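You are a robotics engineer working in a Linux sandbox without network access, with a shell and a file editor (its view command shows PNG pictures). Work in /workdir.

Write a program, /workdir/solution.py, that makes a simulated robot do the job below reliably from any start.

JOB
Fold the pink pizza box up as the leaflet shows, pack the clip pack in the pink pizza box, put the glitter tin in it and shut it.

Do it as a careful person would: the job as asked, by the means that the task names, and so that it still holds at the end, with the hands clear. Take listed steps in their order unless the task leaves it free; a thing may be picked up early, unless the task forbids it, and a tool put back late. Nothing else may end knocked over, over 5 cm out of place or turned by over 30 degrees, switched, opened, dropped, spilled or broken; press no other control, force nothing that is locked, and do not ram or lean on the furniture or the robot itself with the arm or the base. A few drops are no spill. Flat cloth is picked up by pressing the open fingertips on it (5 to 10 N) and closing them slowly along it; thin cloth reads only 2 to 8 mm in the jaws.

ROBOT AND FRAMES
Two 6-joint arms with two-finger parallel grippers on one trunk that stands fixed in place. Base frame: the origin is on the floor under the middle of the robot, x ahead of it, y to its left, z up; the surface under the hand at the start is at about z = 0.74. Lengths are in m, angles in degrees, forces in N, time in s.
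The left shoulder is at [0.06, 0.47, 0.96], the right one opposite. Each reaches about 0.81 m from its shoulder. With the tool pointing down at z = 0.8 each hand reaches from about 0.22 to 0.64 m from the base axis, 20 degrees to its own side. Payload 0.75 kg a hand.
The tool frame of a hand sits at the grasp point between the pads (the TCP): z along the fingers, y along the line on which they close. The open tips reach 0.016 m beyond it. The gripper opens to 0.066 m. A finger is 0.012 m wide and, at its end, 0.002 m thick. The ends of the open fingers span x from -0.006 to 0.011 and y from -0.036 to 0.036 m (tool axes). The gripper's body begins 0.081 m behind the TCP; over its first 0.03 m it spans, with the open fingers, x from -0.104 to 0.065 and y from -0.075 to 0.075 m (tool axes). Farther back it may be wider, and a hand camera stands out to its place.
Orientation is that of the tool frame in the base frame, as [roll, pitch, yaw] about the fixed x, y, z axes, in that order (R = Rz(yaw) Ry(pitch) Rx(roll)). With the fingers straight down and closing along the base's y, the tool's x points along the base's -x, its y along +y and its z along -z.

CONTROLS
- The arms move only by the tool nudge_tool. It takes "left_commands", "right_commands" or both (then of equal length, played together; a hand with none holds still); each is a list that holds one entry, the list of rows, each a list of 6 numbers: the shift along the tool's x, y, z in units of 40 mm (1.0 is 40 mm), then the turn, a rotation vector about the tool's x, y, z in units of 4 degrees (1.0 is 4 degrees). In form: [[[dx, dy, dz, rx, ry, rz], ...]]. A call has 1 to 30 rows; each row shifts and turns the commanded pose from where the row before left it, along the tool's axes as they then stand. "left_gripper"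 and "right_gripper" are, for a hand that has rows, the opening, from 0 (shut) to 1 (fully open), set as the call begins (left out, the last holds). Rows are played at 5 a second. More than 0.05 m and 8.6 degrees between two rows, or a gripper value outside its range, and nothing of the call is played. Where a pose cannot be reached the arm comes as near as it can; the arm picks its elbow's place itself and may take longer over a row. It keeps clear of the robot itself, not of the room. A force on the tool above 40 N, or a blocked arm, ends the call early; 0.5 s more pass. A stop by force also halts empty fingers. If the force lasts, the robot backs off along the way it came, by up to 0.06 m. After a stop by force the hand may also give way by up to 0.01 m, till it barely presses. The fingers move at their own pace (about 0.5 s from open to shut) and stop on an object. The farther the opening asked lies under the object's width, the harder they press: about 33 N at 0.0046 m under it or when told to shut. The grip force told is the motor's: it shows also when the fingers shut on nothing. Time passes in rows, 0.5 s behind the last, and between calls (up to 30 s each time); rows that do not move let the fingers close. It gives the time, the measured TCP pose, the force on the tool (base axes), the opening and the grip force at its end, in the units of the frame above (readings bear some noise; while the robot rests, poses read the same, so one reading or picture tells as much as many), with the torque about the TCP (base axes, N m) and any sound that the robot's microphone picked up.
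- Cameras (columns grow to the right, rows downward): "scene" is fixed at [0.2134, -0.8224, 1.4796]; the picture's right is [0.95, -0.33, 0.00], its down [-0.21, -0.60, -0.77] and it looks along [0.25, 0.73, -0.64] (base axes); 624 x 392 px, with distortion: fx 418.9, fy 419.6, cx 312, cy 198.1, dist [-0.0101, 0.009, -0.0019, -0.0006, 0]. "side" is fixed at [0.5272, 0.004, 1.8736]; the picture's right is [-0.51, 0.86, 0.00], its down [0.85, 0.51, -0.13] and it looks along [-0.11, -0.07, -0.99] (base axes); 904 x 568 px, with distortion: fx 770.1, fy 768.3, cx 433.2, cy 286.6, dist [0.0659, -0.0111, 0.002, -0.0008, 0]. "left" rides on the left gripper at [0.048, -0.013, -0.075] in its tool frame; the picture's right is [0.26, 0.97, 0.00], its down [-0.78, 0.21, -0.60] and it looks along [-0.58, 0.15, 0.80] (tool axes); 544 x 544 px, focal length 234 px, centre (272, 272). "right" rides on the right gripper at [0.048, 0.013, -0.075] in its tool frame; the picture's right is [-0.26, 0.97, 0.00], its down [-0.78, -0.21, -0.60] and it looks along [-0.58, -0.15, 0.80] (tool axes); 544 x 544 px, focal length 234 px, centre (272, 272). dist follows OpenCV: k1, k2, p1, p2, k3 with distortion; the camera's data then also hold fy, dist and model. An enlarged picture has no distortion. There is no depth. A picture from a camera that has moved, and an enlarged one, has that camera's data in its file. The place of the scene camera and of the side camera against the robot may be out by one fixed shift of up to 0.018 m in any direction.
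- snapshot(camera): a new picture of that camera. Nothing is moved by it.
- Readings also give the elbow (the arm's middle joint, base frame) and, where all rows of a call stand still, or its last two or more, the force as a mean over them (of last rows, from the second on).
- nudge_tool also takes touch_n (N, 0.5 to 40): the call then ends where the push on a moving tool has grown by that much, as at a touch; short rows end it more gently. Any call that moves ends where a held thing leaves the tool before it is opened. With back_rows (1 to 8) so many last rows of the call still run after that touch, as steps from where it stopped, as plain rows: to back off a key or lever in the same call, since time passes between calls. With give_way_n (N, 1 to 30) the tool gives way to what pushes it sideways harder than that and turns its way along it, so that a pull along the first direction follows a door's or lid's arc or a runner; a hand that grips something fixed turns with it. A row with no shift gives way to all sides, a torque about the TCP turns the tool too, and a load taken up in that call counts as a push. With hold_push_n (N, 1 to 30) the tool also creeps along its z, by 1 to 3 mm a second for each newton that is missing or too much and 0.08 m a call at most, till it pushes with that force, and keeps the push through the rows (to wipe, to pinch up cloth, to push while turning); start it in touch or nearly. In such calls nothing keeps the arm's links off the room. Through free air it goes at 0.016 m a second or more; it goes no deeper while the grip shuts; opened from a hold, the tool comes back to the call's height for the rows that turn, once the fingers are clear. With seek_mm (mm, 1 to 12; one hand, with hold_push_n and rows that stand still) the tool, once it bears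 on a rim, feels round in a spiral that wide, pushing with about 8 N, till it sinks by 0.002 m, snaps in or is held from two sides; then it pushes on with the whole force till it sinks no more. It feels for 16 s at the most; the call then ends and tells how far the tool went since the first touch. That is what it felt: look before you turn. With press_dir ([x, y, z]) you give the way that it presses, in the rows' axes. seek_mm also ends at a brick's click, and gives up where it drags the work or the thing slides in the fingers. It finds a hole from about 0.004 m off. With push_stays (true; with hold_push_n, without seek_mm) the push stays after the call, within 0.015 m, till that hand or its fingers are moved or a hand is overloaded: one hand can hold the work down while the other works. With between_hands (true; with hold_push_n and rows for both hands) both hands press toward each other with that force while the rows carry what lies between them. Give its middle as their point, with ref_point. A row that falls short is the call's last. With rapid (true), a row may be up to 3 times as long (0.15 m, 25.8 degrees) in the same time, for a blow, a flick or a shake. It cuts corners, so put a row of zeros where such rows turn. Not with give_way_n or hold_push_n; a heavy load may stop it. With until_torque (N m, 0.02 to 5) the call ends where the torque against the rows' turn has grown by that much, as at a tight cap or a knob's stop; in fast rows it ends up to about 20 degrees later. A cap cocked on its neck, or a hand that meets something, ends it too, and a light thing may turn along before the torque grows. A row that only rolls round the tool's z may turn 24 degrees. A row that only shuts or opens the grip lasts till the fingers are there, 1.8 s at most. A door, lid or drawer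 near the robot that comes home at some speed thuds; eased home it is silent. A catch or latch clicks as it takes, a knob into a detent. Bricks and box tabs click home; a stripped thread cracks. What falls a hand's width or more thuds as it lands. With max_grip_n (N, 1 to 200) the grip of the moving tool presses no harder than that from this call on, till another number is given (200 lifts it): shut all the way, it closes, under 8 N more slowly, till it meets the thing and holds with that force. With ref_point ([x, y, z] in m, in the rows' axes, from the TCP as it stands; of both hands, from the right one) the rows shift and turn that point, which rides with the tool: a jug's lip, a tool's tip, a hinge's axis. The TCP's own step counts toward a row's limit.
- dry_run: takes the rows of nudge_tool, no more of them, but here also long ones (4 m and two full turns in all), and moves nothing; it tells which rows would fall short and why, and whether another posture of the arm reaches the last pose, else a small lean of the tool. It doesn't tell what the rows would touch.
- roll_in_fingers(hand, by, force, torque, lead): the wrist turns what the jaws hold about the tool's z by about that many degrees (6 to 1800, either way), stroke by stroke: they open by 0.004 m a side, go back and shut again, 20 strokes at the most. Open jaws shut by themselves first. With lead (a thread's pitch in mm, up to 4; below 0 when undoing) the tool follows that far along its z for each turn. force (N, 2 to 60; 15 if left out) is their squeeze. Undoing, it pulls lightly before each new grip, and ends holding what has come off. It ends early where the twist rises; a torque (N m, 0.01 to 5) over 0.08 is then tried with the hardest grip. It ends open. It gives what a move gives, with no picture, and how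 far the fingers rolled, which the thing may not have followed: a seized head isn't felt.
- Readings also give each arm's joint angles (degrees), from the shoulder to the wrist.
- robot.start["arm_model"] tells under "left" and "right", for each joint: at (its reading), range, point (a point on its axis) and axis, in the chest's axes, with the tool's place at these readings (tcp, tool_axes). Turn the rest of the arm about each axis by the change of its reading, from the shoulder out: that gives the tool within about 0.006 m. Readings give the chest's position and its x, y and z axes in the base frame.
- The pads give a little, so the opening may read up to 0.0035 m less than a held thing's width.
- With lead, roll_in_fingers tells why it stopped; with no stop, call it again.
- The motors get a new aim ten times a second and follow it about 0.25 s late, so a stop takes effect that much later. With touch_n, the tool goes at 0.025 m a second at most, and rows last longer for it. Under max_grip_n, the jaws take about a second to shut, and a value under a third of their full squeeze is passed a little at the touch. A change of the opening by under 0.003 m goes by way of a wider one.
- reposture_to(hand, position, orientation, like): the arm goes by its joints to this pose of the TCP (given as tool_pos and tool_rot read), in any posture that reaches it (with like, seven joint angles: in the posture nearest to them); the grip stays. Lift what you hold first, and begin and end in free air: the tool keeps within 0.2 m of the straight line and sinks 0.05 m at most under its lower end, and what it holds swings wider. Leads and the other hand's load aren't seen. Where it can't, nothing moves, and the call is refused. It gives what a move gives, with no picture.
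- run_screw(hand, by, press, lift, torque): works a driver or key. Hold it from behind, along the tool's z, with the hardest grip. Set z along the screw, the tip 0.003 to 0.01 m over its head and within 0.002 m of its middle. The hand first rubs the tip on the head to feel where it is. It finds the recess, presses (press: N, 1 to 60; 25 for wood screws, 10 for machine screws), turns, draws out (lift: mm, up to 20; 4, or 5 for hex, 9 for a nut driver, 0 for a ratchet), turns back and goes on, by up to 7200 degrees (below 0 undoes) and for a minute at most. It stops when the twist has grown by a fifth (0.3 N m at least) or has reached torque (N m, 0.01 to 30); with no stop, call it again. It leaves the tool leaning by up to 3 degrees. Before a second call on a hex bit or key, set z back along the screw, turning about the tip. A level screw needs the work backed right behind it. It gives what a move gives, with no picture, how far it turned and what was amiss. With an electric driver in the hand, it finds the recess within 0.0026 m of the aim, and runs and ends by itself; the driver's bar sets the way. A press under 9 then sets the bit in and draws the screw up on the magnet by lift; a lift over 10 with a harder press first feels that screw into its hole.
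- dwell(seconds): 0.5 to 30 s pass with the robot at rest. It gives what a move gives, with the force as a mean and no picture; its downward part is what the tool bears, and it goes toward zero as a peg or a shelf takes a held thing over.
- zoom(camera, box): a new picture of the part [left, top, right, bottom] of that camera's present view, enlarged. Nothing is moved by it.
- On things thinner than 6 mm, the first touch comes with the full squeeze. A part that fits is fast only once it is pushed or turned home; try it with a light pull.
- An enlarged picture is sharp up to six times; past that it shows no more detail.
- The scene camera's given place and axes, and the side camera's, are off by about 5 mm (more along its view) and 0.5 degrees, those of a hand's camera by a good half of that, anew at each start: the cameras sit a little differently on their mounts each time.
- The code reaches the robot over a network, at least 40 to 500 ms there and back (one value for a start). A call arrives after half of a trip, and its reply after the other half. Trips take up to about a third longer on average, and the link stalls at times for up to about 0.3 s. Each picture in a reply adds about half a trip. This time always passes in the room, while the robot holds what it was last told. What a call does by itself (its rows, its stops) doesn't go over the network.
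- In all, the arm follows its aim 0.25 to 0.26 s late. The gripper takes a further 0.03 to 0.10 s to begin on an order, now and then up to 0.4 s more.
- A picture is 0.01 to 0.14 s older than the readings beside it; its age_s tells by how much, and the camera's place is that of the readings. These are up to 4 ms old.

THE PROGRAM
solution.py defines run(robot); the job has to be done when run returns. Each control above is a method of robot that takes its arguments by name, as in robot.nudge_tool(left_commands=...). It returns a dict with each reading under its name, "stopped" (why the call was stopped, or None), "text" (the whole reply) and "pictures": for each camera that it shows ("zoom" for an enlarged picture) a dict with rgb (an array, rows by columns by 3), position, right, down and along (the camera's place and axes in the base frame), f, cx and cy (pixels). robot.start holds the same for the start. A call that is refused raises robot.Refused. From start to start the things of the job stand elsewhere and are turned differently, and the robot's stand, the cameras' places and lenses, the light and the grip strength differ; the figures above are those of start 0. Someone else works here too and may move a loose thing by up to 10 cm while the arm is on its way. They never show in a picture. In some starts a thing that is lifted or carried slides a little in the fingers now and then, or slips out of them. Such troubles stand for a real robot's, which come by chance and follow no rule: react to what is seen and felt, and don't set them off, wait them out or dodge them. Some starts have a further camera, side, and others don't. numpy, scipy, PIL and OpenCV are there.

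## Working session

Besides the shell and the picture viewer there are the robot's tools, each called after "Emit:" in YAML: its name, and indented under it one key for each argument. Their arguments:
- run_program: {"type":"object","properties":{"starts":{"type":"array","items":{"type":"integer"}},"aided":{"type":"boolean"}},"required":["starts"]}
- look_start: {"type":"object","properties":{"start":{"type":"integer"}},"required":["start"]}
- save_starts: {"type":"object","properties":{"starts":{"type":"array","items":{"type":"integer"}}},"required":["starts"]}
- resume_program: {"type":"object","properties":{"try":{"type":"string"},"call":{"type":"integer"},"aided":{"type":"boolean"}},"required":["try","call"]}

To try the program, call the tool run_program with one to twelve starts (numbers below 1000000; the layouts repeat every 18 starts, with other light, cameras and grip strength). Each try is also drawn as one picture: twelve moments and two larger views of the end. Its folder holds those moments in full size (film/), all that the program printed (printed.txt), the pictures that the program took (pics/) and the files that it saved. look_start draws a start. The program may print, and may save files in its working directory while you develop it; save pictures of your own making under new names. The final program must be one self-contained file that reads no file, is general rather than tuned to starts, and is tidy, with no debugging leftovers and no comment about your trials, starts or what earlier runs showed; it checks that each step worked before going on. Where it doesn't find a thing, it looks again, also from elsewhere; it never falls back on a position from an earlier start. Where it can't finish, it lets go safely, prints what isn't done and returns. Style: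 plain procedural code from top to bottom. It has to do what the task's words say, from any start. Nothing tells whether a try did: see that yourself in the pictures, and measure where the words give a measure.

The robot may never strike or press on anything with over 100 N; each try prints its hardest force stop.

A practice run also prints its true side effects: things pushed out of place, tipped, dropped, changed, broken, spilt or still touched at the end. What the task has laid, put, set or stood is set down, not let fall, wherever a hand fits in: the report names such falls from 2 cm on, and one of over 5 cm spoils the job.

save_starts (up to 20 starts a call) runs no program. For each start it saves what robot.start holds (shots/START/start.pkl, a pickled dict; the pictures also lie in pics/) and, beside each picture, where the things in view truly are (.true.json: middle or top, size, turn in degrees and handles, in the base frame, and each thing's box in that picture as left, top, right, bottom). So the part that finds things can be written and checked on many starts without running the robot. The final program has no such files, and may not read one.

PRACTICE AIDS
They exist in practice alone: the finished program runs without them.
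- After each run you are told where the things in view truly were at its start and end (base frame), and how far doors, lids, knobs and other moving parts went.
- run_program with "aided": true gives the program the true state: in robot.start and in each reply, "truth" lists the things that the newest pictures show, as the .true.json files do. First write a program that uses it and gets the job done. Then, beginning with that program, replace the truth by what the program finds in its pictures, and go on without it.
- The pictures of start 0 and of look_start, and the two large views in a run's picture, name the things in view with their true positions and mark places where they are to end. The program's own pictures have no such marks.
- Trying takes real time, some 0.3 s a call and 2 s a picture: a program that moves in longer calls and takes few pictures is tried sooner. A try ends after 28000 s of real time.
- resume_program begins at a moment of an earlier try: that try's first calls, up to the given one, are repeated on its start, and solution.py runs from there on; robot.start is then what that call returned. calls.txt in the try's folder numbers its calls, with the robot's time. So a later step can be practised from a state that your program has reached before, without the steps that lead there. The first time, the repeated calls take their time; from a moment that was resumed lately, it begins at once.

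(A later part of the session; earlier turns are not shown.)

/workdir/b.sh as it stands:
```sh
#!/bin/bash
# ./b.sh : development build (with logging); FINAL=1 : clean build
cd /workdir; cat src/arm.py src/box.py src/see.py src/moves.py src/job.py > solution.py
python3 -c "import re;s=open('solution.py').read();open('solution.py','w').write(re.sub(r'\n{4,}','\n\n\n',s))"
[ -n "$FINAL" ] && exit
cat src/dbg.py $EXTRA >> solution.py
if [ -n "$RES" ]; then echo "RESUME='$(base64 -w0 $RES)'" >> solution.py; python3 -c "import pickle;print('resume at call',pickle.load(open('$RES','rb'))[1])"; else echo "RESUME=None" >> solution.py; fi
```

```bash
cd /workdir && FINAL=1 ./b.sh && mkdir -p keep/final3 && cp solution.py keep/final3/ && cp -r src keep/final3/ && python3 -m pyflakes solution.py; grep -n -E "dbg|DBG|pickle|open\(|truth|staged" solution.py; wc -l solution.py; tail -22 solution.py
```

```text
1527 solution.py
        try:
            release(hand)
            park(hand)
        except Setback as trouble:
            print('Could not clear the %s hand: %s.' % (hand, trouble))


def run(robot):
    set_up(robot)
    for number, (step, what) in enumerate(STEPS):
        for attempt in range(4):
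            try:
                step(attempt)
                break
            except Setback as trouble:
                print('Setback at %s: %s.' % (what, trouble))
                clear_hands()
        else:
            print('Not done: %s.' % '; '.join(left for _, left in STEPS[number:]))
            return
    clear_hands()
    print('The box is folded, packed and shut.')
python3.13: No module named pyflakes
```

Emit:
run_program:
  starts: [324,325,326,327,328,329,330,331,332,333,334,335]

```text
start 324: the program ran to its end; ended at 894 s after 599 calls; force stops 1, the hardest at 44 N; side effects: none; picture: runs/049_start324/film.png
truly, at the start (base frame, m): pink pizza box middle [0.438, -0.091, 0.741], turned -156.0 degrees; clip pack middle [0.485, 0.324, 0.754], turned -71.0 degrees; pink pizza box inside top [0.439, -0.092, 0.743], turned -156.0 degrees; glitter tin middle [0.364, 0.292, 0.754], turned -85.0 degrees; pink pizza box right side middle [0.323, -0.142, 0.741], turned to 0.0 degrees (shut 90.0, open 0.0); goods tray middle [0.431, 0.31, 0.745], turned -75.0 degrees; pink pizza box right front ear middle [0.269, -0.021, 0.741], turned to -0.0 degrees (shut 90.0, open 0.0); pink pizza box inner wall middle [0.362, 0.079, 0.741], turned to 0.0 degrees (shut 90.0, open 0.0); pink pizza box wall top middle [0.373, 0.054, 0.741], turned to -0.0 degrees (shut 90.0, open 0.0); pink pizza box front wall middle [0.384, 0.029, 0.741], turned to -0.0 degrees (shut 90.0, open 0.0); pink pizza box right back ear middle [0.376, -0.262, 0.741], turned to 0.0 degrees (shut 90.0, open 0.0); pink pizza box left front ear middle [0.499, 0.082, 0.741], turned to -0.0 degrees (shut 90.0, open 0.0); pink pizza box back wall middle [0.492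, -0.211, 0.741], turned to -0.0 degrees (shut 90.0, open 0.0); pink pizza box left side middle [0.553, -0.039, 0.741], turned to 0.0 degrees (shut 90.0, open 0.0); pink pizza box left back ear middle [0.606, -0.159, 0.741], turned to 0.0 degrees (shut 90.0, open 0.0); pink pizza box right lid wing middle [0.438, -0.376, 0.741], turned to 0.0 degrees (shut 90.0, open 0.0)
truly, at the end (base frame, m): pink pizza box middle [0.39, -0.092, 0.741], turned -178.0 degrees; clip pack middle [0.346, -0.087, 0.753], turned -178.0 degrees; glitter tin middle [0.429, -0.057, 0.753], turned -11.0 degrees; goods tray middle [0.431, 0.31, 0.745], turned -75.0 degrees; pink pizza box wall top middle [0.386, 0.011, 0.791], turned to 83.6 degrees (shut 90.0, open 0.0); pink pizza box right front ear middle [0.314, 0.008, 0.766], turned to 89.6 degrees (shut 90.0, open 0.0); pink pizza box front wall middle [0.386, 0.014, 0.766], turned to 89.5 degrees (shut 90.0, open 0.0); pink pizza box inner wall middle [0.386, 0.007, 0.767], turned to 95.5 degrees (shut 90.0, open 0.0); pink pizza box lid flap middle [0.386, 0.004, 0.764], turned to 88.6 degrees (shut 90.0, open 0.0); pink pizza box right back ear middle [0.32, -0.198, 0.766], turned to 89.6 degrees (shut 90.0, open 0.0); pink pizza box back wall middle [0.394, -0.199, 0.766], turned to 90.1 degrees (shut 90.0, open 0.0); pink pizza box left front ear middle [0.458, 0.014, 0.766], turned to 89.6 degrees (shut 90.0, open 0.0); pink pizza box left back ear middle [0.468, -0.193, 0.766], turned to 89.6 degrees (shut 90.0, open 0.0); pink pizza box lid middle [0.39, -0.097, 0.788], turned to 91.6 degrees (shut 90.0, open 0.0); pink pizza box right side middle [0.288, -0.096, 0.766], turned to 90.2 degrees (shut 90.0, open 0.0); pink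 pizza box right lid wing middle [0.293, -0.098, 0.768], turned to 90.4 degrees (shut 90.0, open 0.0)
truly, parts that move: pink pizza box right side turns from 90 (shut) to 0 (open) degrees: 0 at the start, 0 to 158.4 on the way, 90.2 at the end; pink pizza box right front ear turns from 90 (shut) to 0 (open) degrees: -0 at the start, -59.8 to 172 on the way, 89.6 at the end; pink pizza box inner wall turns from 90 (shut) to 0 (open) degrees: 0 at the start, 0 to 110.2 on the way, 95.5 at the end; pink pizza box wall top turns from 90 (shut) to 0 (open) degrees: -0 at the start, -0.4 to 97.5 on the way, 83.6 at the end; pink pizza box front wall turns from 90 (shut) to 0 (open) degrees: -0 at the start, -0.3 to 90.6 on the way, 89.5 at the end; pink pizza box right back ear turns from 90 (shut) to 0 (open) degrees: 0 at the start, -60.2 to 169.7 on the way, 89.6 at the end; pink pizza box left front ear turns from 90 (shut) to 0 (open) degrees: -0 at the start, -26.4 to 166.3 on the way, 89.6 at the end; pink pizza box back wall turns from 90 (shut) to 0 (open) degrees: -0 at the start, -3.1 to 90.7 on the way, 90.1 at the end
Setback at putting in the glitter tin: the left hand has no hold on the glitter tin.
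The box is folded, packed and shut.

start 325: the program ran to its end; ended at 718 s after 550 calls; force stops 1, the hardest at 40 N; side effects: none; picture: runs/049_start325/film.png
truly, at the start (base frame, m): pink pizza box middle [0.286, -0.103, 0.741], turned 168.0 degrees; clip pack middle [0.365, 0.237, 0.754], turned 136.0 degrees; pink pizza box inside top [0.286, -0.105, 0.743], turned 168.0 degrees; glitter tin middle [0.459, 0.32, 0.754], turned 122.0 degrees; pink pizza box left side middle [0.41, -0.129, 0.741], turned to 0.0 degrees (shut 90.0, open 0.0); pink pizza box front wall middle [0.313, 0.025, 0.741], turned to -0.0 degrees (shut 90.0, open 0.0); pink pizza box left front ear middle [0.437, 0.001, 0.741], turned to -0.0 degrees (shut 90.0, open 0.0); pink pizza box wall top middle [0.319, 0.053, 0.741], turned to -0.0 degrees (shut 90.0, open 0.0); goods tray middle [0.406, 0.273, 0.745], turned 132.0 degrees; pink pizza box back wall middle [0.259, -0.232, 0.741], turned to -0.0 degrees (shut 90.0, open 0.0); pink pizza box left back ear middle [0.383, -0.257, 0.741], turned to 0.0 degrees (shut 90.0, open 0.0); pink pizza box inner wall middle [0.325, 0.079, 0.741], turned to 0.0 degrees (shut 90.0, open 0.0); pink pizza box right side middle [0.163, -0.077, 0.741], turned to 0.0 degrees (shut 90.0, open 0.0); pink pizza box right front ear middle [0.19, 0.052, 0.741], turned to -0.0 degrees (shut 90.0, open 0.0); box leaflet middle [0.676, -0.104, 0.873], turned -100.0 degrees; pink pizza box lid middle [0.234, -0.355, 0.741], turned to 0.0 degrees (shut 90.0, open 0.0)
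truly, at the end (base frame, m): pink pizza box middle [0.399, -0.092, 0.741], turned -178.0 degrees; clip pack middle [0.357, -0.089, 0.753], turned -178.0 degrees; pink pizza box inside top [0.399, -0.094, 0.743], turned -178.0 degrees; glitter tin middle [0.439, -0.059, 0.753], turned -161.0 degrees; goods tray middle [0.406, 0.273, 0.745], turned 132.0 degrees; pink pizza box wall top middle [0.395, 0.011, 0.791], turned to 82.1 degrees (shut 90.0, open 0.0); pink pizza box right front ear middle [0.322, 0.008, 0.766], turned to 89.6 degrees (shut 90.0, open 0.0); pink pizza box front wall middle [0.395, 0.014, 0.766], turned to 89.5 degrees (shut 90.0, open 0.0); pink pizza box inner wall middle [0.395, 0.007, 0.767], turned to 97.0 degrees (shut 90.0, open 0.0); pink pizza box lid flap middle [0.395, 0.004, 0.764], turned to 88.9 degrees (shut 90.0, open 0.0); pink pizza box right back ear middle [0.329, -0.199, 0.766], turned to 89.8 degrees (shut 90.0, open 0.0); pink pizza box back wall middle [0.403, -0.199, 0.766], turned to 90.4 degrees (shut 90.0, open 0.0); pink pizza box left front ear middle [0.467, 0.014, 0.766], turned to 89.6 degrees (shut 90.0, open 0.0); pink pizza box left back ear middle [0.477, -0.192, 0.766], turned to 91.3 degrees (shut 90.0, open 0.0); pink pizza box lid middle [0.399, -0.097, 0.787], turned to 91.5 degrees (shut 90.0, open 0.0); pink pizza box right side middle [0.297, -0.097, 0.766], turned to 89.5 degrees (shut 90.0, open 0.0)
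truly, parts that move: pink pizza box left side turns from 90 (shut) to 0 (open) degrees: 0 at the start, 0 to 147.6 on the way, 89.4 at the end; pink pizza box front wall turns from 90 (shut) to 0 (open) degrees: -0 at the start, -0.6 to 91.6 on the way, 89.5 at the end; pink pizza box left front ear turns from 90 (shut) to 0 (open) degrees: -0 at the start, -25.2 to 167.8 on the way, 89.6 at the end; pink pizza box wall top turns from 90 (shut) to 0 (open) degrees: -0 at the start, -0.5 to 98.1 on the way, 82.1 at the end; pink pizza box back wall turns from 90 (shut) to 0 (open) degrees: -0 at the start, -3.1 to 90.6 on the way, 90.4 at the end; pink pizza box left back ear turns from 90 (shut) to 0 (open) degrees: 0 at the start, -25.7 to 166.3 on the way, 91.3 at the end; pink pizza box inner wall turns from 90 (shut) to 0 (open) degrees: 0 at the start, 0 to 109.9 on the way, 97 at the end; pink pizza box right side turns from 90 (shut) to 0 (open) degrees: 0 at the start, 0 to 146.3 on the way, 89.5 at the end
The box is folded, packed and shut.

start 326: the program ran to its end; ended at 721 s after 554 calls; force stops 3, the hardest at 45 N; side effects: none; picture: runs/049_start326/film.png
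truly, at the start (base frame, m): pink pizza box middle [0.368, -0.097, 0.741], turned 177.0 degrees; clip pack middle [0.38, 0.23, 0.754], turned -146.0 degrees; pink pizza box inside top [0.368, -0.099, 0.743], turned 177.0 degrees; glitter tin middle [0.318, 0.338, 0.754], turned -160.0 degrees; goods tray middle [0.353, 0.278, 0.745], turned -150.0 degrees; pink pizza box inner wall middle [0.377, 0.089, 0.741], turned to 0.0 degrees (shut 90.0, open 0.0); pink pizza box wall top middle [0.375, 0.062, 0.741], turned to -0.0 degrees (shut 90.0, open 0.0); pink pizza box front wall middle [0.374, 0.034, 0.741], turned to -0.0 degrees (shut 90.0, open 0.0); pink pizza box right side middle [0.242, -0.091, 0.741], turned to 0.0 degrees (shut 90.0, open 0.0); pink pizza box back wall middle [0.362, -0.228, 0.741], turned to -0.0 degrees (shut 90.0, open 0.0); pink pizza box right front ear middle [0.248, 0.041, 0.741], turned to -0.0 degrees (shut 90.0, open 0.0); pink pizza box right back ear middle [0.236, -0.222, 0.741], turned to 0.0 degrees (shut 90.0, open 0.0); pink pizza box left front ear middle [0.5, 0.029, 0.741], turned to -0.0 degrees (shut 90.0, open 0.0); pink pizza box left side middle [0.494, -0.103, 0.741], turned to 0.0 degrees (shut 90.0, open 0.0); pink pizza box left back ear middle [0.488, -0.234, 0.741], turned to 0.0 degrees (shut 90.0, open 0.0); pink pizza box lid middle [0.356, -0.354, 0.741], turned to 0.0 degrees (shut 90.0, open 0.0)
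truly, at the end (base frame, m): pink pizza box middle [0.4, -0.089, 0.741], turned -177.0 degrees; clip pack middle [0.358, -0.087, 0.753], turned 2.0 degrees; pink pizza box inside top [0.4, -0.091, 0.743], turned -177.0 degrees; glitter tin middle [0.442, -0.053, 0.753], turned -83.0 degrees; goods tray middle [0.353, 0.278, 0.745], turned -150.0 degrees; pink pizza box wall top middle [0.395, 0.014, 0.791], turned to 83.8 degrees (shut 90.0, open 0.0); pink pizza box right front ear middle [0.323, 0.011, 0.766], turned to 89.6 degrees (shut 90.0, open 0.0); pink pizza box front wall middle [0.395, 0.018, 0.766], turned to 89.4 degrees (shut 90.0, open 0.0); pink pizza box inner wall middle [0.395, 0.011, 0.767], turned to 95.4 degrees (shut 90.0, open 0.0); pink pizza box right back ear middle [0.331, -0.196, 0.766], turned to 89.6 degrees (shut 90.0, open 0.0); pink pizza box lid flap middle [0.395, 0.007, 0.765], turned to 88.7 degrees (shut 90.0, open 0.0); pink pizza box back wall middle [0.405, -0.196, 0.766], turned to 89.9 degrees (shut 90.0, open 0.0); pink pizza box left front ear middle [0.468, 0.018, 0.766], turned to 89.6 degrees (shut 90.0, open 0.0); pink pizza box left back ear middle [0.479, -0.189, 0.766], turned to 89.6 degrees (shut 90.0, open 0.0); pink pizza box lid middle [0.4, -0.094, 0.788], turned to 91.5 degrees (shut 90.0, open 0.0); pink pizza box right side middle [0.298, -0.094, 0.766], turned to 89.5 degrees (shut 90.0, open 0.0)
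truly, parts that move: pink pizza box inner wall turns from 90 (shut) to 0 (open) degrees: 0 at the start, 0 to 109.7 on the way, 95.4 at the end; pink pizza box wall top turns from 90 (shut) to 0 (open) degrees: -0 at the start, -0.4 to 98.6 on the way, 83.8 at the end; pink pizza box front wall turns from 90 (shut) to 0 (open) degrees: -0 at the start, -0.9 to 90.6 on the way, 89.4 at the end; pink pizza box right side turns from 90 (shut) to 0 (open) degrees: 0 at the start, 0 to 152.5 on the way, 89.5 at the end; pink pizza box back wall turns from 90 (shut) to 0 (open) degrees: -0 at the start, -3 to 90.6 on the way, 89.9 at the end; pink pizza box right front ear turns from 90 (shut) to 0 (open) degrees: -0 at the start, -41.3 to 171.9 on the way, 89.6 at the end; pink pizza box right back ear turns from 90 (shut) to 0 (open) degrees: 0 at the start, -41.6 to 170.8 on the way, 89.6 at the end; pink pizza box left front ear turns from 90 (shut) to 0 (open) degrees: -0 at the start, -28.3 to 168.8 on the way, 89.6 at the end
The box is folded, packed and shut.

start 327: the program ran to its end; ended at 798 s after 572 calls; force stops 1, the hardest at 40 N; side effects: none; picture: runs/049_start327/film.png
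truly, at the start (base frame, m): pink pizza box middle [0.468, -0.133, 0.741], turned 177.0 degrees; clip pack middle [0.53, 0.217, 0.754], turned 76.0 degrees; pink pizza box inside top [0.468, -0.135, 0.743], turned 177.0 degrees; glitter tin middle [0.649, 0.178, 0.754], turned 62.0 degrees; pink pizza box right side middle [0.342, -0.126, 0.741], turned to 0.0 degrees (shut 90.0, open 0.0); pink pizza box right back ear middle [0.335, -0.256, 0.741], turned to 0.0 degrees (shut 90.0, open 0.0); pink pizza box right front ear middle [0.35, 0.006, 0.741], turned to -0.0 degrees (shut 90.0, open 0.0); pink pizza box back wall middle [0.46, -0.264, 0.741], turned to -0.0 degrees (shut 90.0, open 0.0); pink pizza box front wall middle [0.475, -0.002, 0.741], turned to -0.0 degrees (shut 90.0, open 0.0); pink pizza box wall top middle [0.477, 0.026, 0.741], turned to -0.0 degrees (shut 90.0, open 0.0); pink pizza box inner wall middle [0.479, 0.053, 0.741], turned to 0.0 degrees (shut 90.0, open 0.0); pink pizza box right lid wing middle [0.337, -0.387, 0.741], turned to 0.0 degrees (shut 90.0, open 0.0); pink pizza box left side middle [0.594, -0.14, 0.741], turned to 0.0 degrees (shut 90.0, open 0.0); pink pizza box lid middle [0.453, -0.39, 0.741], turned to 0.0 degrees (shut 90.0, open 0.0); pink pizza box left back ear middle [0.586, -0.271, 0.741], turned to 0.0 degrees (shut 90.0, open 0.0); pink pizza box left front ear middle [0.601, -0.008, 0.741], turned to -0.0 degrees (shut 90.0, open 0.0)
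truly, at the end (base frame, m): pink pizza box middle [0.404, -0.088, 0.741], turned -178.0 degrees; clip pack middle [0.361, -0.086, 0.753], turned 1.0 degrees; pink pizza box inside top [0.404, -0.09, 0.743], turned -178.0 degrees; glitter tin middle [0.445, -0.057, 0.753], turned 48.0 degrees; pink pizza box wall top middle [0.401, 0.015, 0.791], turned to 82.6 degrees (shut 90.0, open 0.0); pink pizza box right front ear middle [0.329, 0.013, 0.766], turned to 89.6 degrees (shut 90.0, open 0.0); pink pizza box front wall middle [0.401, 0.018, 0.766], turned to 89.5 degrees (shut 90.0, open 0.0); pink pizza box inner wall middle [0.401, 0.011, 0.767], turned to 96.5 degrees (shut 90.0, open 0.0); pink pizza box lid flap middle [0.401, 0.008, 0.764], turned to 87.8 degrees (shut 90.0, open 0.0); pink pizza box right back ear middle [0.333, -0.194, 0.766], turned to 89.6 degrees (shut 90.0, open 0.0); pink pizza box back wall middle [0.407, -0.195, 0.766], turned to 89.5 degrees (shut 90.0, open 0.0); pink pizza box left front ear middle [0.473, 0.017, 0.766], turned to 89.6 degrees (shut 90.0, open 0.0); pink pizza box left back ear middle [0.481, -0.19, 0.766], turned to 89.6 degrees (shut 90.0, open 0.0); goods tray middle [0.582, 0.2, 0.745], turned 72.0 degrees; pink pizza box lid middle [0.404, -0.094, 0.787], turned to 92.4 degrees (shut 90.0, open 0.0); pink pizza box right side middle [0.303, -0.091, 0.766], turned to 90.3 degrees (shut 90.0, open 0.0)
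truly, parts that move: pink pizza box right side turns from 90 (shut) to 0 (open) degrees: 0 at the start, 0 to 146.9 on the way, 90.3 at the end; pink pizza box right back ear turns from 90 (shut) to 0 (open) degrees: 0 at the start, -27.2 to 164.5 on the way, 89.6 at the end; pink pizza box right front ear turns from 90 (shut) to 0 (open) degrees: -0 at the start, -27 to 172 on the way, 89.6 at the end; pink pizza box back wall turns from 90 (shut) to 0 (open) degrees: -0 at the start, -3.2 to 90.6 on the way, 89.5 at the end; pink pizza box front wall turns from 90 (shut) to 0 (open) degrees: -0 at the start, -0.1 to 91.4 on the way, 89.5 at the end; pink pizza box wall top turns from 90 (shut) to 0 (open) degrees: -0 at the start, -0.4 to 98.7 on the way, 82.6 at the end; pink pizza box inner wall turns from 90 (shut) to 0 (open) degrees: 0 at the start, 0 to 109.3 on the way, 96.5 at the end; pink pizza box right lid wing turns from 90 (shut) to 0 (open) degrees: 0 at the start, 0 to 162.1 on the way, 91.9 at the end
The box is folded, packed and shut.

start 328: the program ran to its end; ended at 802 s after 586 calls; force stops 2, the hardest at 42 N; side effects: none; picture: runs/049_start328/film.png
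truly, at the start (base frame, m): pink pizza box middle [0.376, -0.162, 0.741], turned -160.0 degrees; clip pack middle [0.384, 0.262, 0.754], turned -2.0 degrees; pink pizza box inside top [0.376, -0.164, 0.743], turned -160.0 degrees; glitter tin middle [0.372, 0.138, 0.754], turned -16.0 degrees; pink pizza box back wall middle [0.42, -0.286, 0.741], turned to -0.0 degrees (shut 90.0, open 0.0); pink pizza box left back ear middle [0.539, -0.242, 0.741], turned to 0.0 degrees (shut 90.0, open 0.0); pink pizza box left side middle [0.494, -0.119, 0.741], turned to 0.0 degrees (shut 90.0, open 0.0); pink pizza box right back ear middle [0.302, -0.328, 0.741], turned to 0.0 degrees (shut 90.0, open 0.0); pink pizza box right side middle [0.257, -0.206, 0.741], turned to 0.0 degrees (shut 90.0, open 0.0); pink pizza box lid middle [0.464, -0.404, 0.741], turned to 0.0 degrees (shut 90.0, open 0.0); pink pizza box front wall middle [0.331, -0.039, 0.741], turned to -0.0 degrees (shut 90.0, open 0.0); pink pizza box left lid wing middle [0.574, -0.368, 0.741], turned to 0.0 degrees (shut 90.0, open 0.0); pink pizza box left front ear middle [0.449, 0.005, 0.741], turned to -0.0 degrees (shut 90.0, open 0.0); pink pizza box wall top middle [0.321, -0.013, 0.741], turned to -0.0 degrees (shut 90.0, open 0.0); pink pizza box right lid wing middle [0.355, -0.447, 0.741], turned to 0.0 degrees (shut 90.0, open 0.0); pink pizza box inner wall middle [0.312, 0.013, 0.741], turned to 0.0 degrees (shut 90.0, open 0.0)
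truly, at the end (base frame, m): pink pizza box middle [0.394, -0.086, 0.741], turned -179.0 degrees; clip pack middle [0.35, -0.086, 0.753], turned -180.0 degrees; pink pizza box inside top [0.394, -0.088, 0.743], turned -179.0 degrees; glitter tin middle [0.433, -0.051, 0.753], turned 61.0 degrees; goods tray middle [0.379, 0.208, 0.745], turned -6.0 degrees; pink pizza box wall top middle [0.391, 0.017, 0.791], turned to 82.3 degrees (shut 90.0, open 0.0); pink pizza box right front ear middle [0.319, 0.016, 0.766], turned to 89.6 degrees (shut 90.0, open 0.0); pink pizza box front wall middle [0.391, 0.021, 0.766], turned to 89.5 degrees (shut 90.0, open 0.0); pink pizza box inner wall middle [0.392, 0.014, 0.767], turned to 96.8 degrees (shut 90.0, open 0.0); pink pizza box lid flap middle [0.392, 0.01, 0.764], turned to 89.0 degrees (shut 90.0, open 0.0); pink pizza box right back ear middle [0.322, -0.191, 0.766], turned to 90.0 degrees (shut 90.0, open 0.0); pink pizza box back wall middle [0.396, -0.192, 0.766], turned to 90.5 degrees (shut 90.0, open 0.0); pink pizza box left front ear middle [0.464, 0.019, 0.766], turned to 89.6 degrees (shut 90.0, open 0.0); pink pizza box left back ear middle [0.47, -0.188, 0.766], turned to 90.0 degrees (shut 90.0, open 0.0); pink pizza box lid middle [0.394, -0.091, 0.787], turned to 91.4 degrees (shut 90.0, open 0.0); pink pizza box right side middle [0.292, -0.088, 0.766], turned to 89.4 degrees (shut 90.0, open 0.0)
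truly, parts that move: pink pizza box back wall turns from 90 (shut) to 0 (open) degrees: -0 at the start, -1.1 to 90.6 on the way, 90.5 at the end; pink pizza box left back ear turns from 90 (shut) to 0 (open) degrees: 0 at the start, -27 to 168.9 on the way, 90 at the end; pink pizza box left side turns from 90 (shut) to 0 (open) degrees: 0 at the start, 0 to 147.6 on the way, 89.4 at the end; pink pizza box right back ear turns from 90 (shut) to 0 (open) degrees: 0 at the start, -37 to 172 on the way, 90 at the end; pink pizza box right side turns from 90 (shut) to 0 (open) degrees: 0 at the start, 0 to 149.4 on the way, 89.4 at the end; pink pizza box lid turns from 90 (shut) to 0 (open) degrees: 0 at the start, -1.7 to 91.4 on the way, 91.4 at the end; pink pizza box front wall turns from 90 (shut) to 0 (open) degrees: -0 at the start, -0.6 to 90.8 on the way, 89.5 at the end; pink pizza box left lid wing turns from 90 (shut) to 0 (open) degrees: 0 at the start, 0 to 167 on the way, 93.9 at the end
Setback at the inner wall and its tabs: the inner wall does not go down.
The box is folded, packed and shut.

start 329: the program ran to its end; ended at 806 s after 564 calls; force stops 2, the hardest at 44 N; side effects: none; picture: runs/049_start329/film.png
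truly, at the start (base frame, m): pink pizza box middle [0.357, -0.105, 0.741], turned -175.0 degrees; clip pack middle [0.447, 0.214, 0.754], turned 115.0 degrees; pink pizza box inside top [0.357, -0.106, 0.743], turned -175.0 degrees; glitter tin middle [0.564, 0.258, 0.754], turned 101.0 degrees; pink pizza box right side middle [0.231, -0.116, 0.741], turned to 0.0 degrees (shut 90.0, open 0.0); pink pizza box front wall middle [0.345, 0.026, 0.741], turned to -0.0 degrees (shut 90.0, open 0.0); pink pizza box back wall middle [0.369, -0.235, 0.741], turned to -0.0 degrees (shut 90.0, open 0.0); pink pizza box left side middle [0.482, -0.093, 0.741], turned to 0.0 degrees (shut 90.0, open 0.0); pink pizza box wall top middle [0.342, 0.054, 0.741], turned to -0.0 degrees (shut 90.0, open 0.0); pink pizza box right front ear middle [0.219, 0.016, 0.741], turned to -0.0 degrees (shut 90.0, open 0.0); pink pizza box right back ear middle [0.244, -0.246, 0.741], turned to 0.0 degrees (shut 90.0, open 0.0); pink pizza box inner wall middle [0.339, 0.081, 0.741], turned to 0.0 degrees (shut 90.0, open 0.0); pink pizza box left front ear middle [0.47, 0.039, 0.741], turned to -0.0 degrees (shut 90.0, open 0.0); pink pizza box left back ear middle [0.494, -0.223, 0.741], turned to 0.0 degrees (shut 90.0, open 0.0); goods tray middle [0.499, 0.234, 0.745], turned 111.0 degrees; pink pizza box lid middle [0.381, -0.361, 0.741], turned to 0.0 degrees (shut 90.0, open 0.0)
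truly, at the end (base frame, m): pink pizza box middle [0.396, -0.09, 0.741], turned -178.0 degrees; clip pack middle [0.354, -0.089, 0.753], turned -178.0 degrees; pink pizza box inside top [0.396, -0.092, 0.743], turned -178.0 degrees; glitter tin middle [0.439, -0.056, 0.753], turned 133.0 degrees; pink pizza box wall top middle [0.392, 0.013, 0.791], turned to 82.4 degrees (shut 90.0, open 0.0); pink pizza box right front ear middle [0.32, 0.01, 0.766], turned to 89.6 degrees (shut 90.0, open 0.0); pink pizza box front wall middle [0.392, 0.016, 0.766], turned to 89.5 degrees (shut 90.0, open 0.0); goods tray middle [0.499, 0.234, 0.745], turned 111.0 degrees; pink pizza box inner wall middle [0.392, 0.009, 0.767], turned to 96.7 degrees (shut 90.0, open 0.0); pink pizza box lid flap middle [0.392, 0.006, 0.764], turned to 88.7 degrees (shut 90.0, open 0.0); pink pizza box right back ear middle [0.326, -0.197, 0.766], turned to 89.8 degrees (shut 90.0, open 0.0); pink pizza box back wall middle [0.4, -0.197, 0.766], turned to 90.3 degrees (shut 90.0, open 0.0); pink pizza box left front ear middle [0.464, 0.016, 0.766], turned to 89.6 degrees (shut 90.0, open 0.0); pink pizza box left back ear middle [0.474, -0.191, 0.766], turned to 89.8 degrees (shut 90.0, open 0.0); pink pizza box lid middle [0.396, -0.095, 0.787], turned to 91.6 degrees (shut 90.0, open 0.0); pink pizza box right side middle [0.295, -0.095, 0.766], turned to 90.6 degrees (shut 90.0, open 0.0)
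truly, parts that move: pink pizza box right side turns from 90 (shut) to 0 (open) degrees: 0 at the start, 0 to 159.3 on the way, 90.6 at the end; pink pizza box front wall turns from 90 (shut) to 0 (open) degrees: -0 at the start, -0.5 to 90.6 on the way, 89.5 at the end; pink pizza box back wall turns from 90 (shut) to 0 (open) degrees: -0 at the start, -0.3 to 90.6 on the way, 90.3 at the end; pink pizza box left side turns from 90 (shut) to 0 (open) degrees: 0 at the start, 0 to 148.3 on the way, 89.5 at the end; pink pizza box wall top turns from 90 (shut) to 0 (open) degrees: -0 at the start, -0.4 to 97.8 on the way, 82.4 at the end; pink pizza box right front ear turns from 90 (shut) to 0 (open) degrees: -0 at the start, -72.2 to 172 on the way, 89.6 at the end; pink pizza box right back ear turns from 90 (shut) to 0 (open) degrees: 0 at the start, -72.2 to 171.2 on the way, 89.8 at the end; pink pizza box inner wall turns from 90 (shut) to 0 (open) degrees: 0 at the start, 0 to 110 on the way, 96.7 at the end
The box is folded, packed and shut.

start 330: the program ran to its end; ended at 859 s after 549 calls; force stops 3, the hardest at 45 N; side effects: none; picture: runs/049_start330/film.png
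truly, at the start (base frame, m): pink pizza box middle [0.311, -0.076, 0.741], turned -157.0 degrees; clip pack middle [0.344, 0.34, 0.754], turned 58.0 degrees; pink pizza box inside top [0.311, -0.077, 0.743], turned -157.0 degrees; glitter tin middle [0.445, 0.266, 0.754], turned 44.0 degrees; goods tray middle [0.388, 0.308, 0.745], turned 54.0 degrees; pink pizza box front wall middle [0.259, 0.045, 0.741], turned to -0.0 degrees (shut 90.0, open 0.0); pink pizza box wall top middle [0.248, 0.071, 0.741], turned to -0.0 degrees (shut 90.0, open 0.0); pink pizza box right side middle [0.195, -0.125, 0.741], turned to 0.0 degrees (shut 90.0, open 0.0); pink pizza box inner wall middle [0.237, 0.096, 0.741], turned to 0.0 degrees (shut 90.0, open 0.0); pink pizza box left side middle [0.427, -0.026, 0.741], turned to 0.0 degrees (shut 90.0, open 0.0); pink pizza box left front ear middle [0.374, 0.096, 0.741], turned to -0.0 degrees (shut 90.0, open 0.0); pink pizza box back wall middle [0.363, -0.196, 0.741], turned to -0.0 degrees (shut 90.0, open 0.0); pink pizza box right back ear middle [0.247, -0.245, 0.741], turned to 0.0 degrees (shut 90.0, open 0.0); pink pizza box left back ear middle [0.478, -0.146, 0.741], turned to 0.0 degrees (shut 90.0, open 0.0); pink pizza box lid middle [0.412, -0.312, 0.741], turned to 0.0 degrees (shut 90.0, open 0.0); box leaflet middle [0.649, -0.142, 0.873], turned -84.0 degrees
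truly, at the end (base frame, m): pink pizza box middle [0.401, -0.084, 0.741], turned -177.0 degrees; clip pack middle [0.358, -0.082, 0.753], turned -178.0 degrees; pink pizza box inside top [0.401, -0.086, 0.743], turned -177.0 degrees; glitter tin middle [0.442, -0.049, 0.753], turned 123.0 degrees; goods tray middle [0.388, 0.308, 0.745], turned 54.0 degrees; pink pizza box wall top middle [0.396, 0.019, 0.791], turned to 82.8 degrees (shut 90.0, open 0.0); pink pizza box front wall middle [0.396, 0.022, 0.766], turned to 89.5 degrees (shut 90.0, open 0.0); pink pizza box inner wall middle [0.396, 0.015, 0.767], turned to 96.3 degrees (shut 90.0, open 0.0); pink pizza box lid flap middle [0.396, 0.012, 0.764], turned to 88.9 degrees (shut 90.0, open 0.0); pink pizza box right back ear middle [0.332, -0.191, 0.766], turned to 89.8 degrees (shut 90.0, open 0.0); pink pizza box left front ear middle [0.468, 0.023, 0.766], turned to 89.6 degrees (shut 90.0, open 0.0); pink pizza box back wall middle [0.407, -0.191, 0.766], turned to 90.4 degrees (shut 90.0, open 0.0); pink pizza box left back ear middle [0.481, -0.184, 0.766], turned to 89.8 degrees (shut 90.0, open 0.0); pink pizza box lid middle [0.401, -0.089, 0.787], turned to 91.5 degrees (shut 90.0, open 0.0); pink pizza box right side middle [0.3, -0.089, 0.766], turned to 89.4 degrees (shut 90.0, open 0.0); pink pizza box right lid wing middle [0.305, -0.091, 0.768], turned to 92.5 degrees (shut 90.0, open 0.0)
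truly, parts that move: pink pizza box front wall turns from 90 (shut) to 0 (open) degrees: -0 at the start, -0.3 to 91.1 on the way, 89.5 at the end; pink pizza box wall top turns from 90 (shut) to 0 (open) degrees: -0 at the start, -0.4 to 98.5 on the way, 82.8 at the end; pink pizza box right side turns from 90 (shut) to 0 (open) degrees: 0 at the start, 0 to 145.3 on the way, 89.4 at the end; pink pizza box inner wall turns from 90 (shut) to 0 (open) degrees: 0 at the start, 0 to 112 on the way, 96.3 at the end; pink pizza box left side turns from 90 (shut) to 0 (open) degrees: 0 at the start, 0 to 148.1 on the way, 89.4 at the end; pink pizza box left front ear turns from 90 (shut) to 0 (open) degrees: -0 at the start, -28.2 to 166.8 on the way, 89.6 at the end; pink pizza box back wall turns from 90 (shut) to 0 (open) degrees: -0 at the start, -3 to 90.6 on the way, 90.4 at the end; pink pizza box right back ear turns from 90 (shut) to 0 (open) degrees: 0 at the start, -22.3 to 168.7 on the way, 89.8 at the end
The box is folded, packed and shut.

start 331: the program ran to its end; ended at 758 s after 573 calls; force stops 0; side effects: none; picture: runs/049_start331/film.png
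truly, at the start (base frame, m): pink pizza box middle [0.302, -0.176, 0.741], turned -171.0 degrees; clip pack middle [0.33, 0.13, 0.754], turned -154.0 degrees; pink pizza box inside top [0.302, -0.178, 0.743], turned -171.0 degrees; glitter tin middle [0.283, 0.245, 0.754], turned -168.0 degrees; pink pizza box left side middle [0.426, -0.157, 0.741], turned to 0.0 degrees (shut 90.0, open 0.0); goods tray middle [0.309, 0.181, 0.745], turned -158.0 degrees; pink pizza box inner wall middle [0.273, 0.008, 0.741], turned to 0.0 degrees (shut 90.0, open 0.0); pink pizza box back wall middle [0.322, -0.306, 0.741], turned to -0.0 degrees (shut 90.0, open 0.0); pink pizza box left back ear middle [0.446, -0.286, 0.741], turned to 0.0 degrees (shut 90.0, open 0.0); pink pizza box wall top middle [0.277, -0.019, 0.741], turned to -0.0 degrees (shut 90.0, open 0.0); pink pizza box left front ear middle [0.406, -0.026, 0.741], turned to -0.0 degrees (shut 90.0, open 0.0); pink pizza box front wall middle [0.282, -0.046, 0.741], turned to -0.0 degrees (shut 90.0, open 0.0); pink pizza box right side middle [0.177, -0.195, 0.741], turned to 0.0 degrees (shut 90.0, open 0.0); pink pizza box right back ear middle [0.197, -0.325, 0.741], turned to 0.0 degrees (shut 90.0, open 0.0); pink pizza box lid middle [0.341, -0.431, 0.741], turned to 0.0 degrees (shut 90.0, open 0.0); pink pizza box left lid wing middle [0.456, -0.416, 0.741], turned to 0.0 degrees (shut 90.0, open 0.0)
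truly, at the end (base frame, m): pink pizza box middle [0.397, -0.097, 0.741], turned -180.0 degrees; clip pack middle [0.353, -0.095, 0.753], turned 1.0 degrees; pink pizza box inside top [0.397, -0.098, 0.743], turned -180.0 degrees; glitter tin middle [0.439, -0.065, 0.753], turned -91.0 degrees; goods tray middle [0.309, 0.181, 0.745], turned -158.0 degrees; pink pizza box wall top middle [0.396, 0.007, 0.791], turned to 80.0 degrees (shut 90.0, open 0.0); pink pizza box front wall middle [0.396, 0.01, 0.766], turned to 89.5 degrees (shut 90.0, open 0.0); pink pizza box right back ear middle [0.323, -0.2, 0.766], turned to 89.8 degrees (shut 90.0, open 0.0); pink pizza box inner wall middle [0.396, 0.003, 0.768], turned to 99.1 degrees (shut 90.0, open 0.0); pink pizza box lid flap middle [0.396, 0.0, 0.764], turned to 88.8 degrees (shut 90.0, open 0.0); pink pizza box back wall middle [0.397, -0.203, 0.766], turned to 90.3 degrees (shut 90.0, open 0.0); pink pizza box left front ear middle [0.468, 0.007, 0.766], turned to 89.6 degrees (shut 90.0, open 0.0); pink pizza box left back ear middle [0.471, -0.199, 0.766], turned to 89.8 degrees (shut 90.0, open 0.0); pink pizza box right side middle [0.295, -0.097, 0.766], turned to 90.2 degrees (shut 90.0, open 0.0); pink pizza box right lid wing middle [0.3, -0.099, 0.768], turned to 90.9 degrees (shut 90.0, open 0.0); pink pizza box lid middle [0.397, -0.101, 0.787], turned to 91.5 degrees (shut 90.0, open 0.0)
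truly, parts that move: pink pizza box left side turns from 90 (shut) to 0 (open) degrees: 0 at the start, 0 to 149.1 on the way, 89.8 at the end; pink pizza box inner wall turns from 90 (shut) to 0 (open) degrees: 0 at the start, 0 to 110.1 on the way, 99.1 at the end; pink pizza box back wall turns from 90 (shut) to 0 (open) degrees: -0 at the start, -3 to 90.6 on the way, 90.3 at the end; pink pizza box left back ear turns from 90 (shut) to 0 (open) degrees: 0 at the start, -28.7 to 169.8 on the way, 89.8 at the end; pink pizza box wall top turns from 90 (shut) to 0 (open) degrees: -0 at the start, -0.4 to 98.9 on the way, 80 at the end; pink pizza box left front ear turns from 90 (shut) to 0 (open) degrees: -0 at the start, -28.5 to 167 on the way, 89.6 at the end; pink pizza box front wall turns from 90 (shut) to 0 (open) degrees: -0 at the start, -0.7 to 90.9 on the way, 89.5 at the end; pink pizza box right side turns from 90 (shut) to 0 (open) degrees: 0 at the start, 0 to 150 on the way, 90.2 at the end
The box is folded, packed and shut.

start 332: the program ran to its end; ended at 757 s after 579 calls; force stops 8, the hardest at 48 N; side effects: none; picture: runs/049_start332/film.png
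truly, at the start (base frame, m): pink pizza box middle [0.28, -0.071, 0.741], turned -169.0 degrees; clip pack middle [0.404, 0.321, 0.754], turned -70.0 degrees; pink pizza box inside top [0.281, -0.073, 0.743], turned -169.0 degrees; glitter tin middle [0.284, 0.286, 0.754], turned -84.0 degrees; goods tray middle [0.351, 0.306, 0.745], turned -74.0 degrees; pink pizza box inner wall middle [0.245, 0.112, 0.741], turned to 0.0 degrees (shut 90.0, open 0.0); pink pizza box left front ear middle [0.379, 0.083, 0.741], turned to -0.0 degrees (shut 90.0, open 0.0); pink pizza box front wall middle [0.255, 0.058, 0.741], turned to -0.0 degrees (shut 90.0, open 0.0); pink pizza box left side middle [0.404, -0.047, 0.741], turned to 0.0 degrees (shut 90.0, open 0.0); pink pizza box wall top middle [0.25, 0.085, 0.741], turned to -0.0 degrees (shut 90.0, open 0.0); pink pizza box right side middle [0.156, -0.095, 0.741], turned to 0.0 degrees (shut 90.0, open 0.0); pink pizza box back wall middle [0.305, -0.2, 0.741], turned to -0.0 degrees (shut 90.0, open 0.0); pink pizza box left back ear middle [0.429, -0.175, 0.741], turned to 0.0 degrees (shut 90.0, open 0.0); pink pizza box right back ear middle [0.181, -0.223, 0.741], turned to 0.0 degrees (shut 90.0, open 0.0); box leaflet middle [0.638, -0.066, 0.873], turned -80.0 degrees; pink pizza box lid middle [0.329, -0.324, 0.741], turned to 0.0 degrees (shut 90.0, open 0.0)
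truly, at the end (base frame, m): pink pizza box middle [0.399, -0.09, 0.741], turned -178.0 degrees; clip pack middle [0.357, -0.086, 0.753], turned -178.0 degrees; pink pizza box inside top [0.399, -0.092, 0.743], turned -178.0 degrees; glitter tin middle [0.442, -0.054, 0.753], turned -7.0 degrees; goods tray middle [0.351, 0.306, 0.745], turned -74.0 degrees; pink pizza box wall top middle [0.395, 0.014, 0.791], turned to 82.4 degrees (shut 90.0, open 0.0); pink pizza box front wall middle [0.394, 0.017, 0.766], turned to 89.5 degrees (shut 90.0, open 0.0); pink pizza box inner wall middle [0.395, 0.01, 0.767], turned to 96.7 degrees (shut 90.0, open 0.0); pink pizza box right back ear middle [0.329, -0.196, 0.766], turned to 89.5 degrees (shut 90.0, open 0.0); pink pizza box lid flap middle [0.395, 0.006, 0.764], turned to 87.2 degrees (shut 90.0, open 0.0); pink pizza box back wall middle [0.404, -0.197, 0.766], turned to 89.0 degrees (shut 90.0, open 0.0); pink pizza box left front ear middle [0.467, 0.017, 0.766], turned to 89.6 degrees (shut 90.0, open 0.0); pink pizza box left back ear middle [0.477, -0.19, 0.766], turned to 89.5 degrees (shut 90.0, open 0.0); pink pizza box lid middle [0.399, -0.096, 0.787], turned to 92.8 degrees (shut 90.0, open 0.0); pink pizza box right side middle [0.297, -0.094, 0.766], turned to 89.5 degrees (shut 90.0, open 0.0); pink pizza box right lid wing middle [0.303, -0.097, 0.768], turned to 92.2 degrees (shut 90.0, open 0.0)
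truly, parts that move: pink pizza box inner wall turns from 90 (shut) to 0 (open) degrees: 0 at the start, 0 to 109.7 on the way, 96.7 at the end; pink pizza box left front ear turns from 90 (shut) to 0 (open) degrees: -0 at the start, -25.9 to 171.9 on the way, 89.6 at the end; pink pizza box front wall turns from 90 (shut) to 0 (open) degrees: -0 at the start, -0.7 to 90.6 on the way, 89.5 at the end; pink pizza box left side turns from 90 (shut) to 0 (open) degrees: 0 at the start, 0 to 147.4 on the way, 89.5 at the end; pink pizza box wall top turns from 90 (shut) to 0 (open) degrees: -0 at the start, -0.4 to 97.9 on the way, 82.4 at the end; pink pizza box right side turns from 90 (shut) to 0 (open) degrees: 0 at the start, 0 to 155.4 on the way, 89.5 at the end; pink pizza box back wall turns from 90 (shut) to 0 (open) degrees: -0 at the start, -3 to 90.6 on the way, 89 at the end; pink pizza box left back ear turns from 90 (shut) to 0 (open) degrees: 0 at the start, -26.2 to 164.5 on the way, 89.5 at the end
The box is folded, packed and shut.

start 333: the program ran to its end; ended at 811 s after 596 calls; force stops 4, the hardest at 46 N; side effects: none; picture: runs/049_start333/film.png
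truly, at the start (base frame, m): pink pizza box middle [0.342, -0.159, 0.741], turned 161.0 degrees; clip pack middle [0.538, 0.189, 0.754], turned -101.0 degrees; pink pizza box inside top [0.341, -0.16, 0.743], turned 161.0 degrees; glitter tin middle [0.418, 0.221, 0.754], turned -115.0 degrees; pink pizza box left side middle [0.461, -0.2, 0.741], turned to 0.0 degrees (shut 90.0, open 0.0); pink pizza box left back ear middle [0.419, -0.323, 0.741], turned to 0.0 degrees (shut 90.0, open 0.0); pink pizza box inner wall middle [0.402, 0.018, 0.741], turned to 0.0 degrees (shut 90.0, open 0.0); pink pizza box back wall middle [0.299, -0.283, 0.741], turned to -0.0 degrees (shut 90.0, open 0.0); pink pizza box right front ear middle [0.266, 0.007, 0.741], turned to 0.0 degrees (shut 90.0, open 0.0); pink pizza box wall top middle [0.393, -0.008, 0.741], turned to -0.0 degrees (shut 90.0, open 0.0); pink pizza box front wall middle [0.384, -0.034, 0.741], turned to -0.0 degrees (shut 90.0, open 0.0); goods tray middle [0.485, 0.203, 0.745], turned -105.0 degrees; pink pizza box left front ear middle [0.504, -0.074, 0.741], turned to -0.0 degrees (shut 90.0, open 0.0); box leaflet middle [0.696, -0.28, 0.873], turned -84.0 degrees; pink pizza box left lid wing middle [0.368, -0.443, 0.741], turned to 0.0 degrees (shut 90.0, open 0.0); pink pizza box lid middle [0.259, -0.402, 0.741], turned to -0.0 degrees (shut 90.0, open 0.0)
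truly, at the end (base frame, m): pink pizza box middle [0.395, -0.096, 0.741], turned -179.0 degrees; clip pack middle [0.351, -0.094, 0.753], turned -179.0 degrees; pink pizza box inside top [0.395, -0.098, 0.743], turned -179.0 degrees; glitter tin middle [0.436, -0.06, 0.753], turned -39.0 degrees; goods tray middle [0.486, 0.202, 0.745], turned -105.0 degrees; pink pizza box wall top middle [0.393, 0.007, 0.791], turned to 81.5 degrees (shut 90.0, open 0.0); pink pizza box right front ear middle [0.321, 0.005, 0.766], turned to 89.6 degrees (shut 90.0, open 0.0); pink pizza box front wall middle [0.393, 0.011, 0.766], turned to 89.5 degrees (shut 90.0, open 0.0); pink pizza box inner wall middle [0.393, 0.003, 0.767], turned to 97.6 degrees (shut 90.0, open 0.0); pink pizza box lid flap middle [0.393, -0.001, 0.764], turned to 87.0 degrees (shut 90.0, open 0.0); pink pizza box right back ear middle [0.324, -0.201, 0.766], turned to 89.5 degrees (shut 90.0, open 0.0); pink pizza box back wall middle [0.398, -0.203, 0.766], turned to 88.8 degrees (shut 90.0, open 0.0); pink pizza box left front ear middle [0.465, 0.009, 0.766], turned to 89.6 degrees (shut 90.0, open 0.0); pink pizza box left back ear middle [0.472, -0.198, 0.766], turned to 89.5 degrees (shut 90.0, open 0.0); pink pizza box lid middle [0.396, -0.102, 0.787], turned to 93.0 degrees (shut 90.0, open 0.0); pink pizza box right side middle [0.294, -0.099, 0.766], turned to 90.5 degrees (shut 90.0, open 0.0)
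truly, parts that move: pink pizza box left side turns from 90 (shut) to 0 (open) degrees: 0 at the start, 0 to 147.9 on the way, 89.5 at the end; pink pizza box left back ear turns from 90 (shut) to 0 (open) degrees: 0 at the start, -27.2 to 164.8 on the way, 89.5 at the end; pink pizza box inner wall turns from 90 (shut) to 0 (open) degrees: 0 at the start, 0 to 109 on the way, 97.6 at the end; pink pizza box back wall turns from 90 (shut) to 0 (open) degrees: -0 at the start, -3.1 to 90.6 on the way, 88.8 at the end; pink pizza box right front ear turns from 90 (shut) to 0 (open) degrees: 0 at the start, -71.6 to 171.8 on the way, 89.6 at the end; pink pizza box wall top turns from 90 (shut) to 0 (open) degrees: -0 at the start, -0.4 to 97.3 on the way, 81.5 at the end; pink pizza box front wall turns from 90 (shut) to 0 (open) degrees: -0 at the start, -0.3 to 90.6 on the way, 89.5 at the end; pink pizza box left front ear turns from 90 (shut) to 0 (open) degrees: -0 at the start, -26.9 to 166.7 on the way, 89.6 at the end
Setback at putting in the glitter tin: the fingers did not get down beside the glitter tin.
The box is folded, packed and shut.

start 334: the program ran to its end; ended at 814 s after 582 calls; force stops 5, the hardest at 45 N; side effects: none; picture: runs/049_start334/film.png
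truly, at the start (base frame, m): pink pizza box middle [0.344, -0.058, 0.741], turned -166.0 degrees; clip pack middle [0.417, 0.264, 0.754], turned -103.0 degrees; pink pizza box inside top [0.344, -0.06, 0.743], turned -166.0 degrees; glitter tin middle [0.297, 0.3, 0.754], turned -117.0 degrees; pink pizza box back wall middle [0.377, -0.185, 0.741], turned to -0.0 degrees (shut 90.0, open 0.0); pink pizza box right side middle [0.222, -0.09, 0.741], turned to 0.0 degrees (shut 90.0, open 0.0); pink pizza box left side middle [0.466, -0.026, 0.741], turned to 0.0 degrees (shut 90.0, open 0.0); pink pizza box right back ear middle [0.254, -0.216, 0.741], turned to 0.0 degrees (shut 90.0, open 0.0); pink pizza box front wall middle [0.311, 0.069, 0.741], turned to -0.0 degrees (shut 90.0, open 0.0); pink pizza box left back ear middle [0.498, -0.153, 0.741], turned to 0.0 degrees (shut 90.0, open 0.0); pink pizza box wall top middle [0.304, 0.096, 0.741], turned to -0.0 degrees (shut 90.0, open 0.0); goods tray middle [0.364, 0.28, 0.745], turned -107.0 degrees; pink pizza box right front ear middle [0.189, 0.039, 0.741], turned to -0.0 degrees (shut 90.0, open 0.0); pink pizza box left front ear middle [0.433, 0.102, 0.741], turned to -0.0 degrees (shut 90.0, open 0.0); pink pizza box inner wall middle [0.297, 0.123, 0.741], turned to 0.0 degrees (shut 90.0, open 0.0); pink pizza box lid middle [0.408, -0.307, 0.741], turned to 0.0 degrees (shut 90.0, open 0.0)
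truly, at the end (base frame, m): pink pizza box middle [0.395, -0.097, 0.741], turned -178.0 degrees; clip pack middle [0.352, -0.093, 0.753], turned 2.0 degrees; glitter tin middle [0.439, -0.062, 0.753], turned -40.0 degrees; goods tray middle [0.364, 0.28, 0.745], turned -107.0 degrees; pink pizza box wall top middle [0.391, 0.007, 0.791], turned to 81.9 degrees (shut 90.0, open 0.0); pink pizza box right front ear middle [0.319, 0.004, 0.766], turned to 89.6 degrees (shut 90.0, open 0.0); pink pizza box front wall middle [0.391, 0.01, 0.766], turned to 89.5 degrees (shut 90.0, open 0.0); pink pizza box right back ear middle [0.325, -0.203, 0.766], turned to 89.7 degrees (shut 90.0, open 0.0); pink pizza box inner wall middle [0.391, 0.003, 0.767], turned to 97.2 degrees (shut 90.0, open 0.0); pink pizza box lid flap middle [0.391, -0.001, 0.764], turned to 88.8 degrees (shut 90.0, open 0.0); pink pizza box back wall middle [0.399, -0.203, 0.766], turned to 90.2 degrees (shut 90.0, open 0.0); pink pizza box left front ear middle [0.463, 0.009, 0.766], turned to 89.6 degrees (shut 90.0, open 0.0); pink pizza box left back ear middle [0.472, -0.197, 0.766], turned to 89.7 degrees (shut 90.0, open 0.0); pink pizza box lid middle [0.395, -0.102, 0.787], turned to 91.5 degrees (shut 90.0, open 0.0); pink pizza box right side middle [0.293, -0.101, 0.766], turned to 90.2 degrees (shut 90.0, open 0.0); pink pizza box right lid wing middle [0.299, -0.103, 0.768], turned to 93.1 degrees (shut 90.0, open 0.0)
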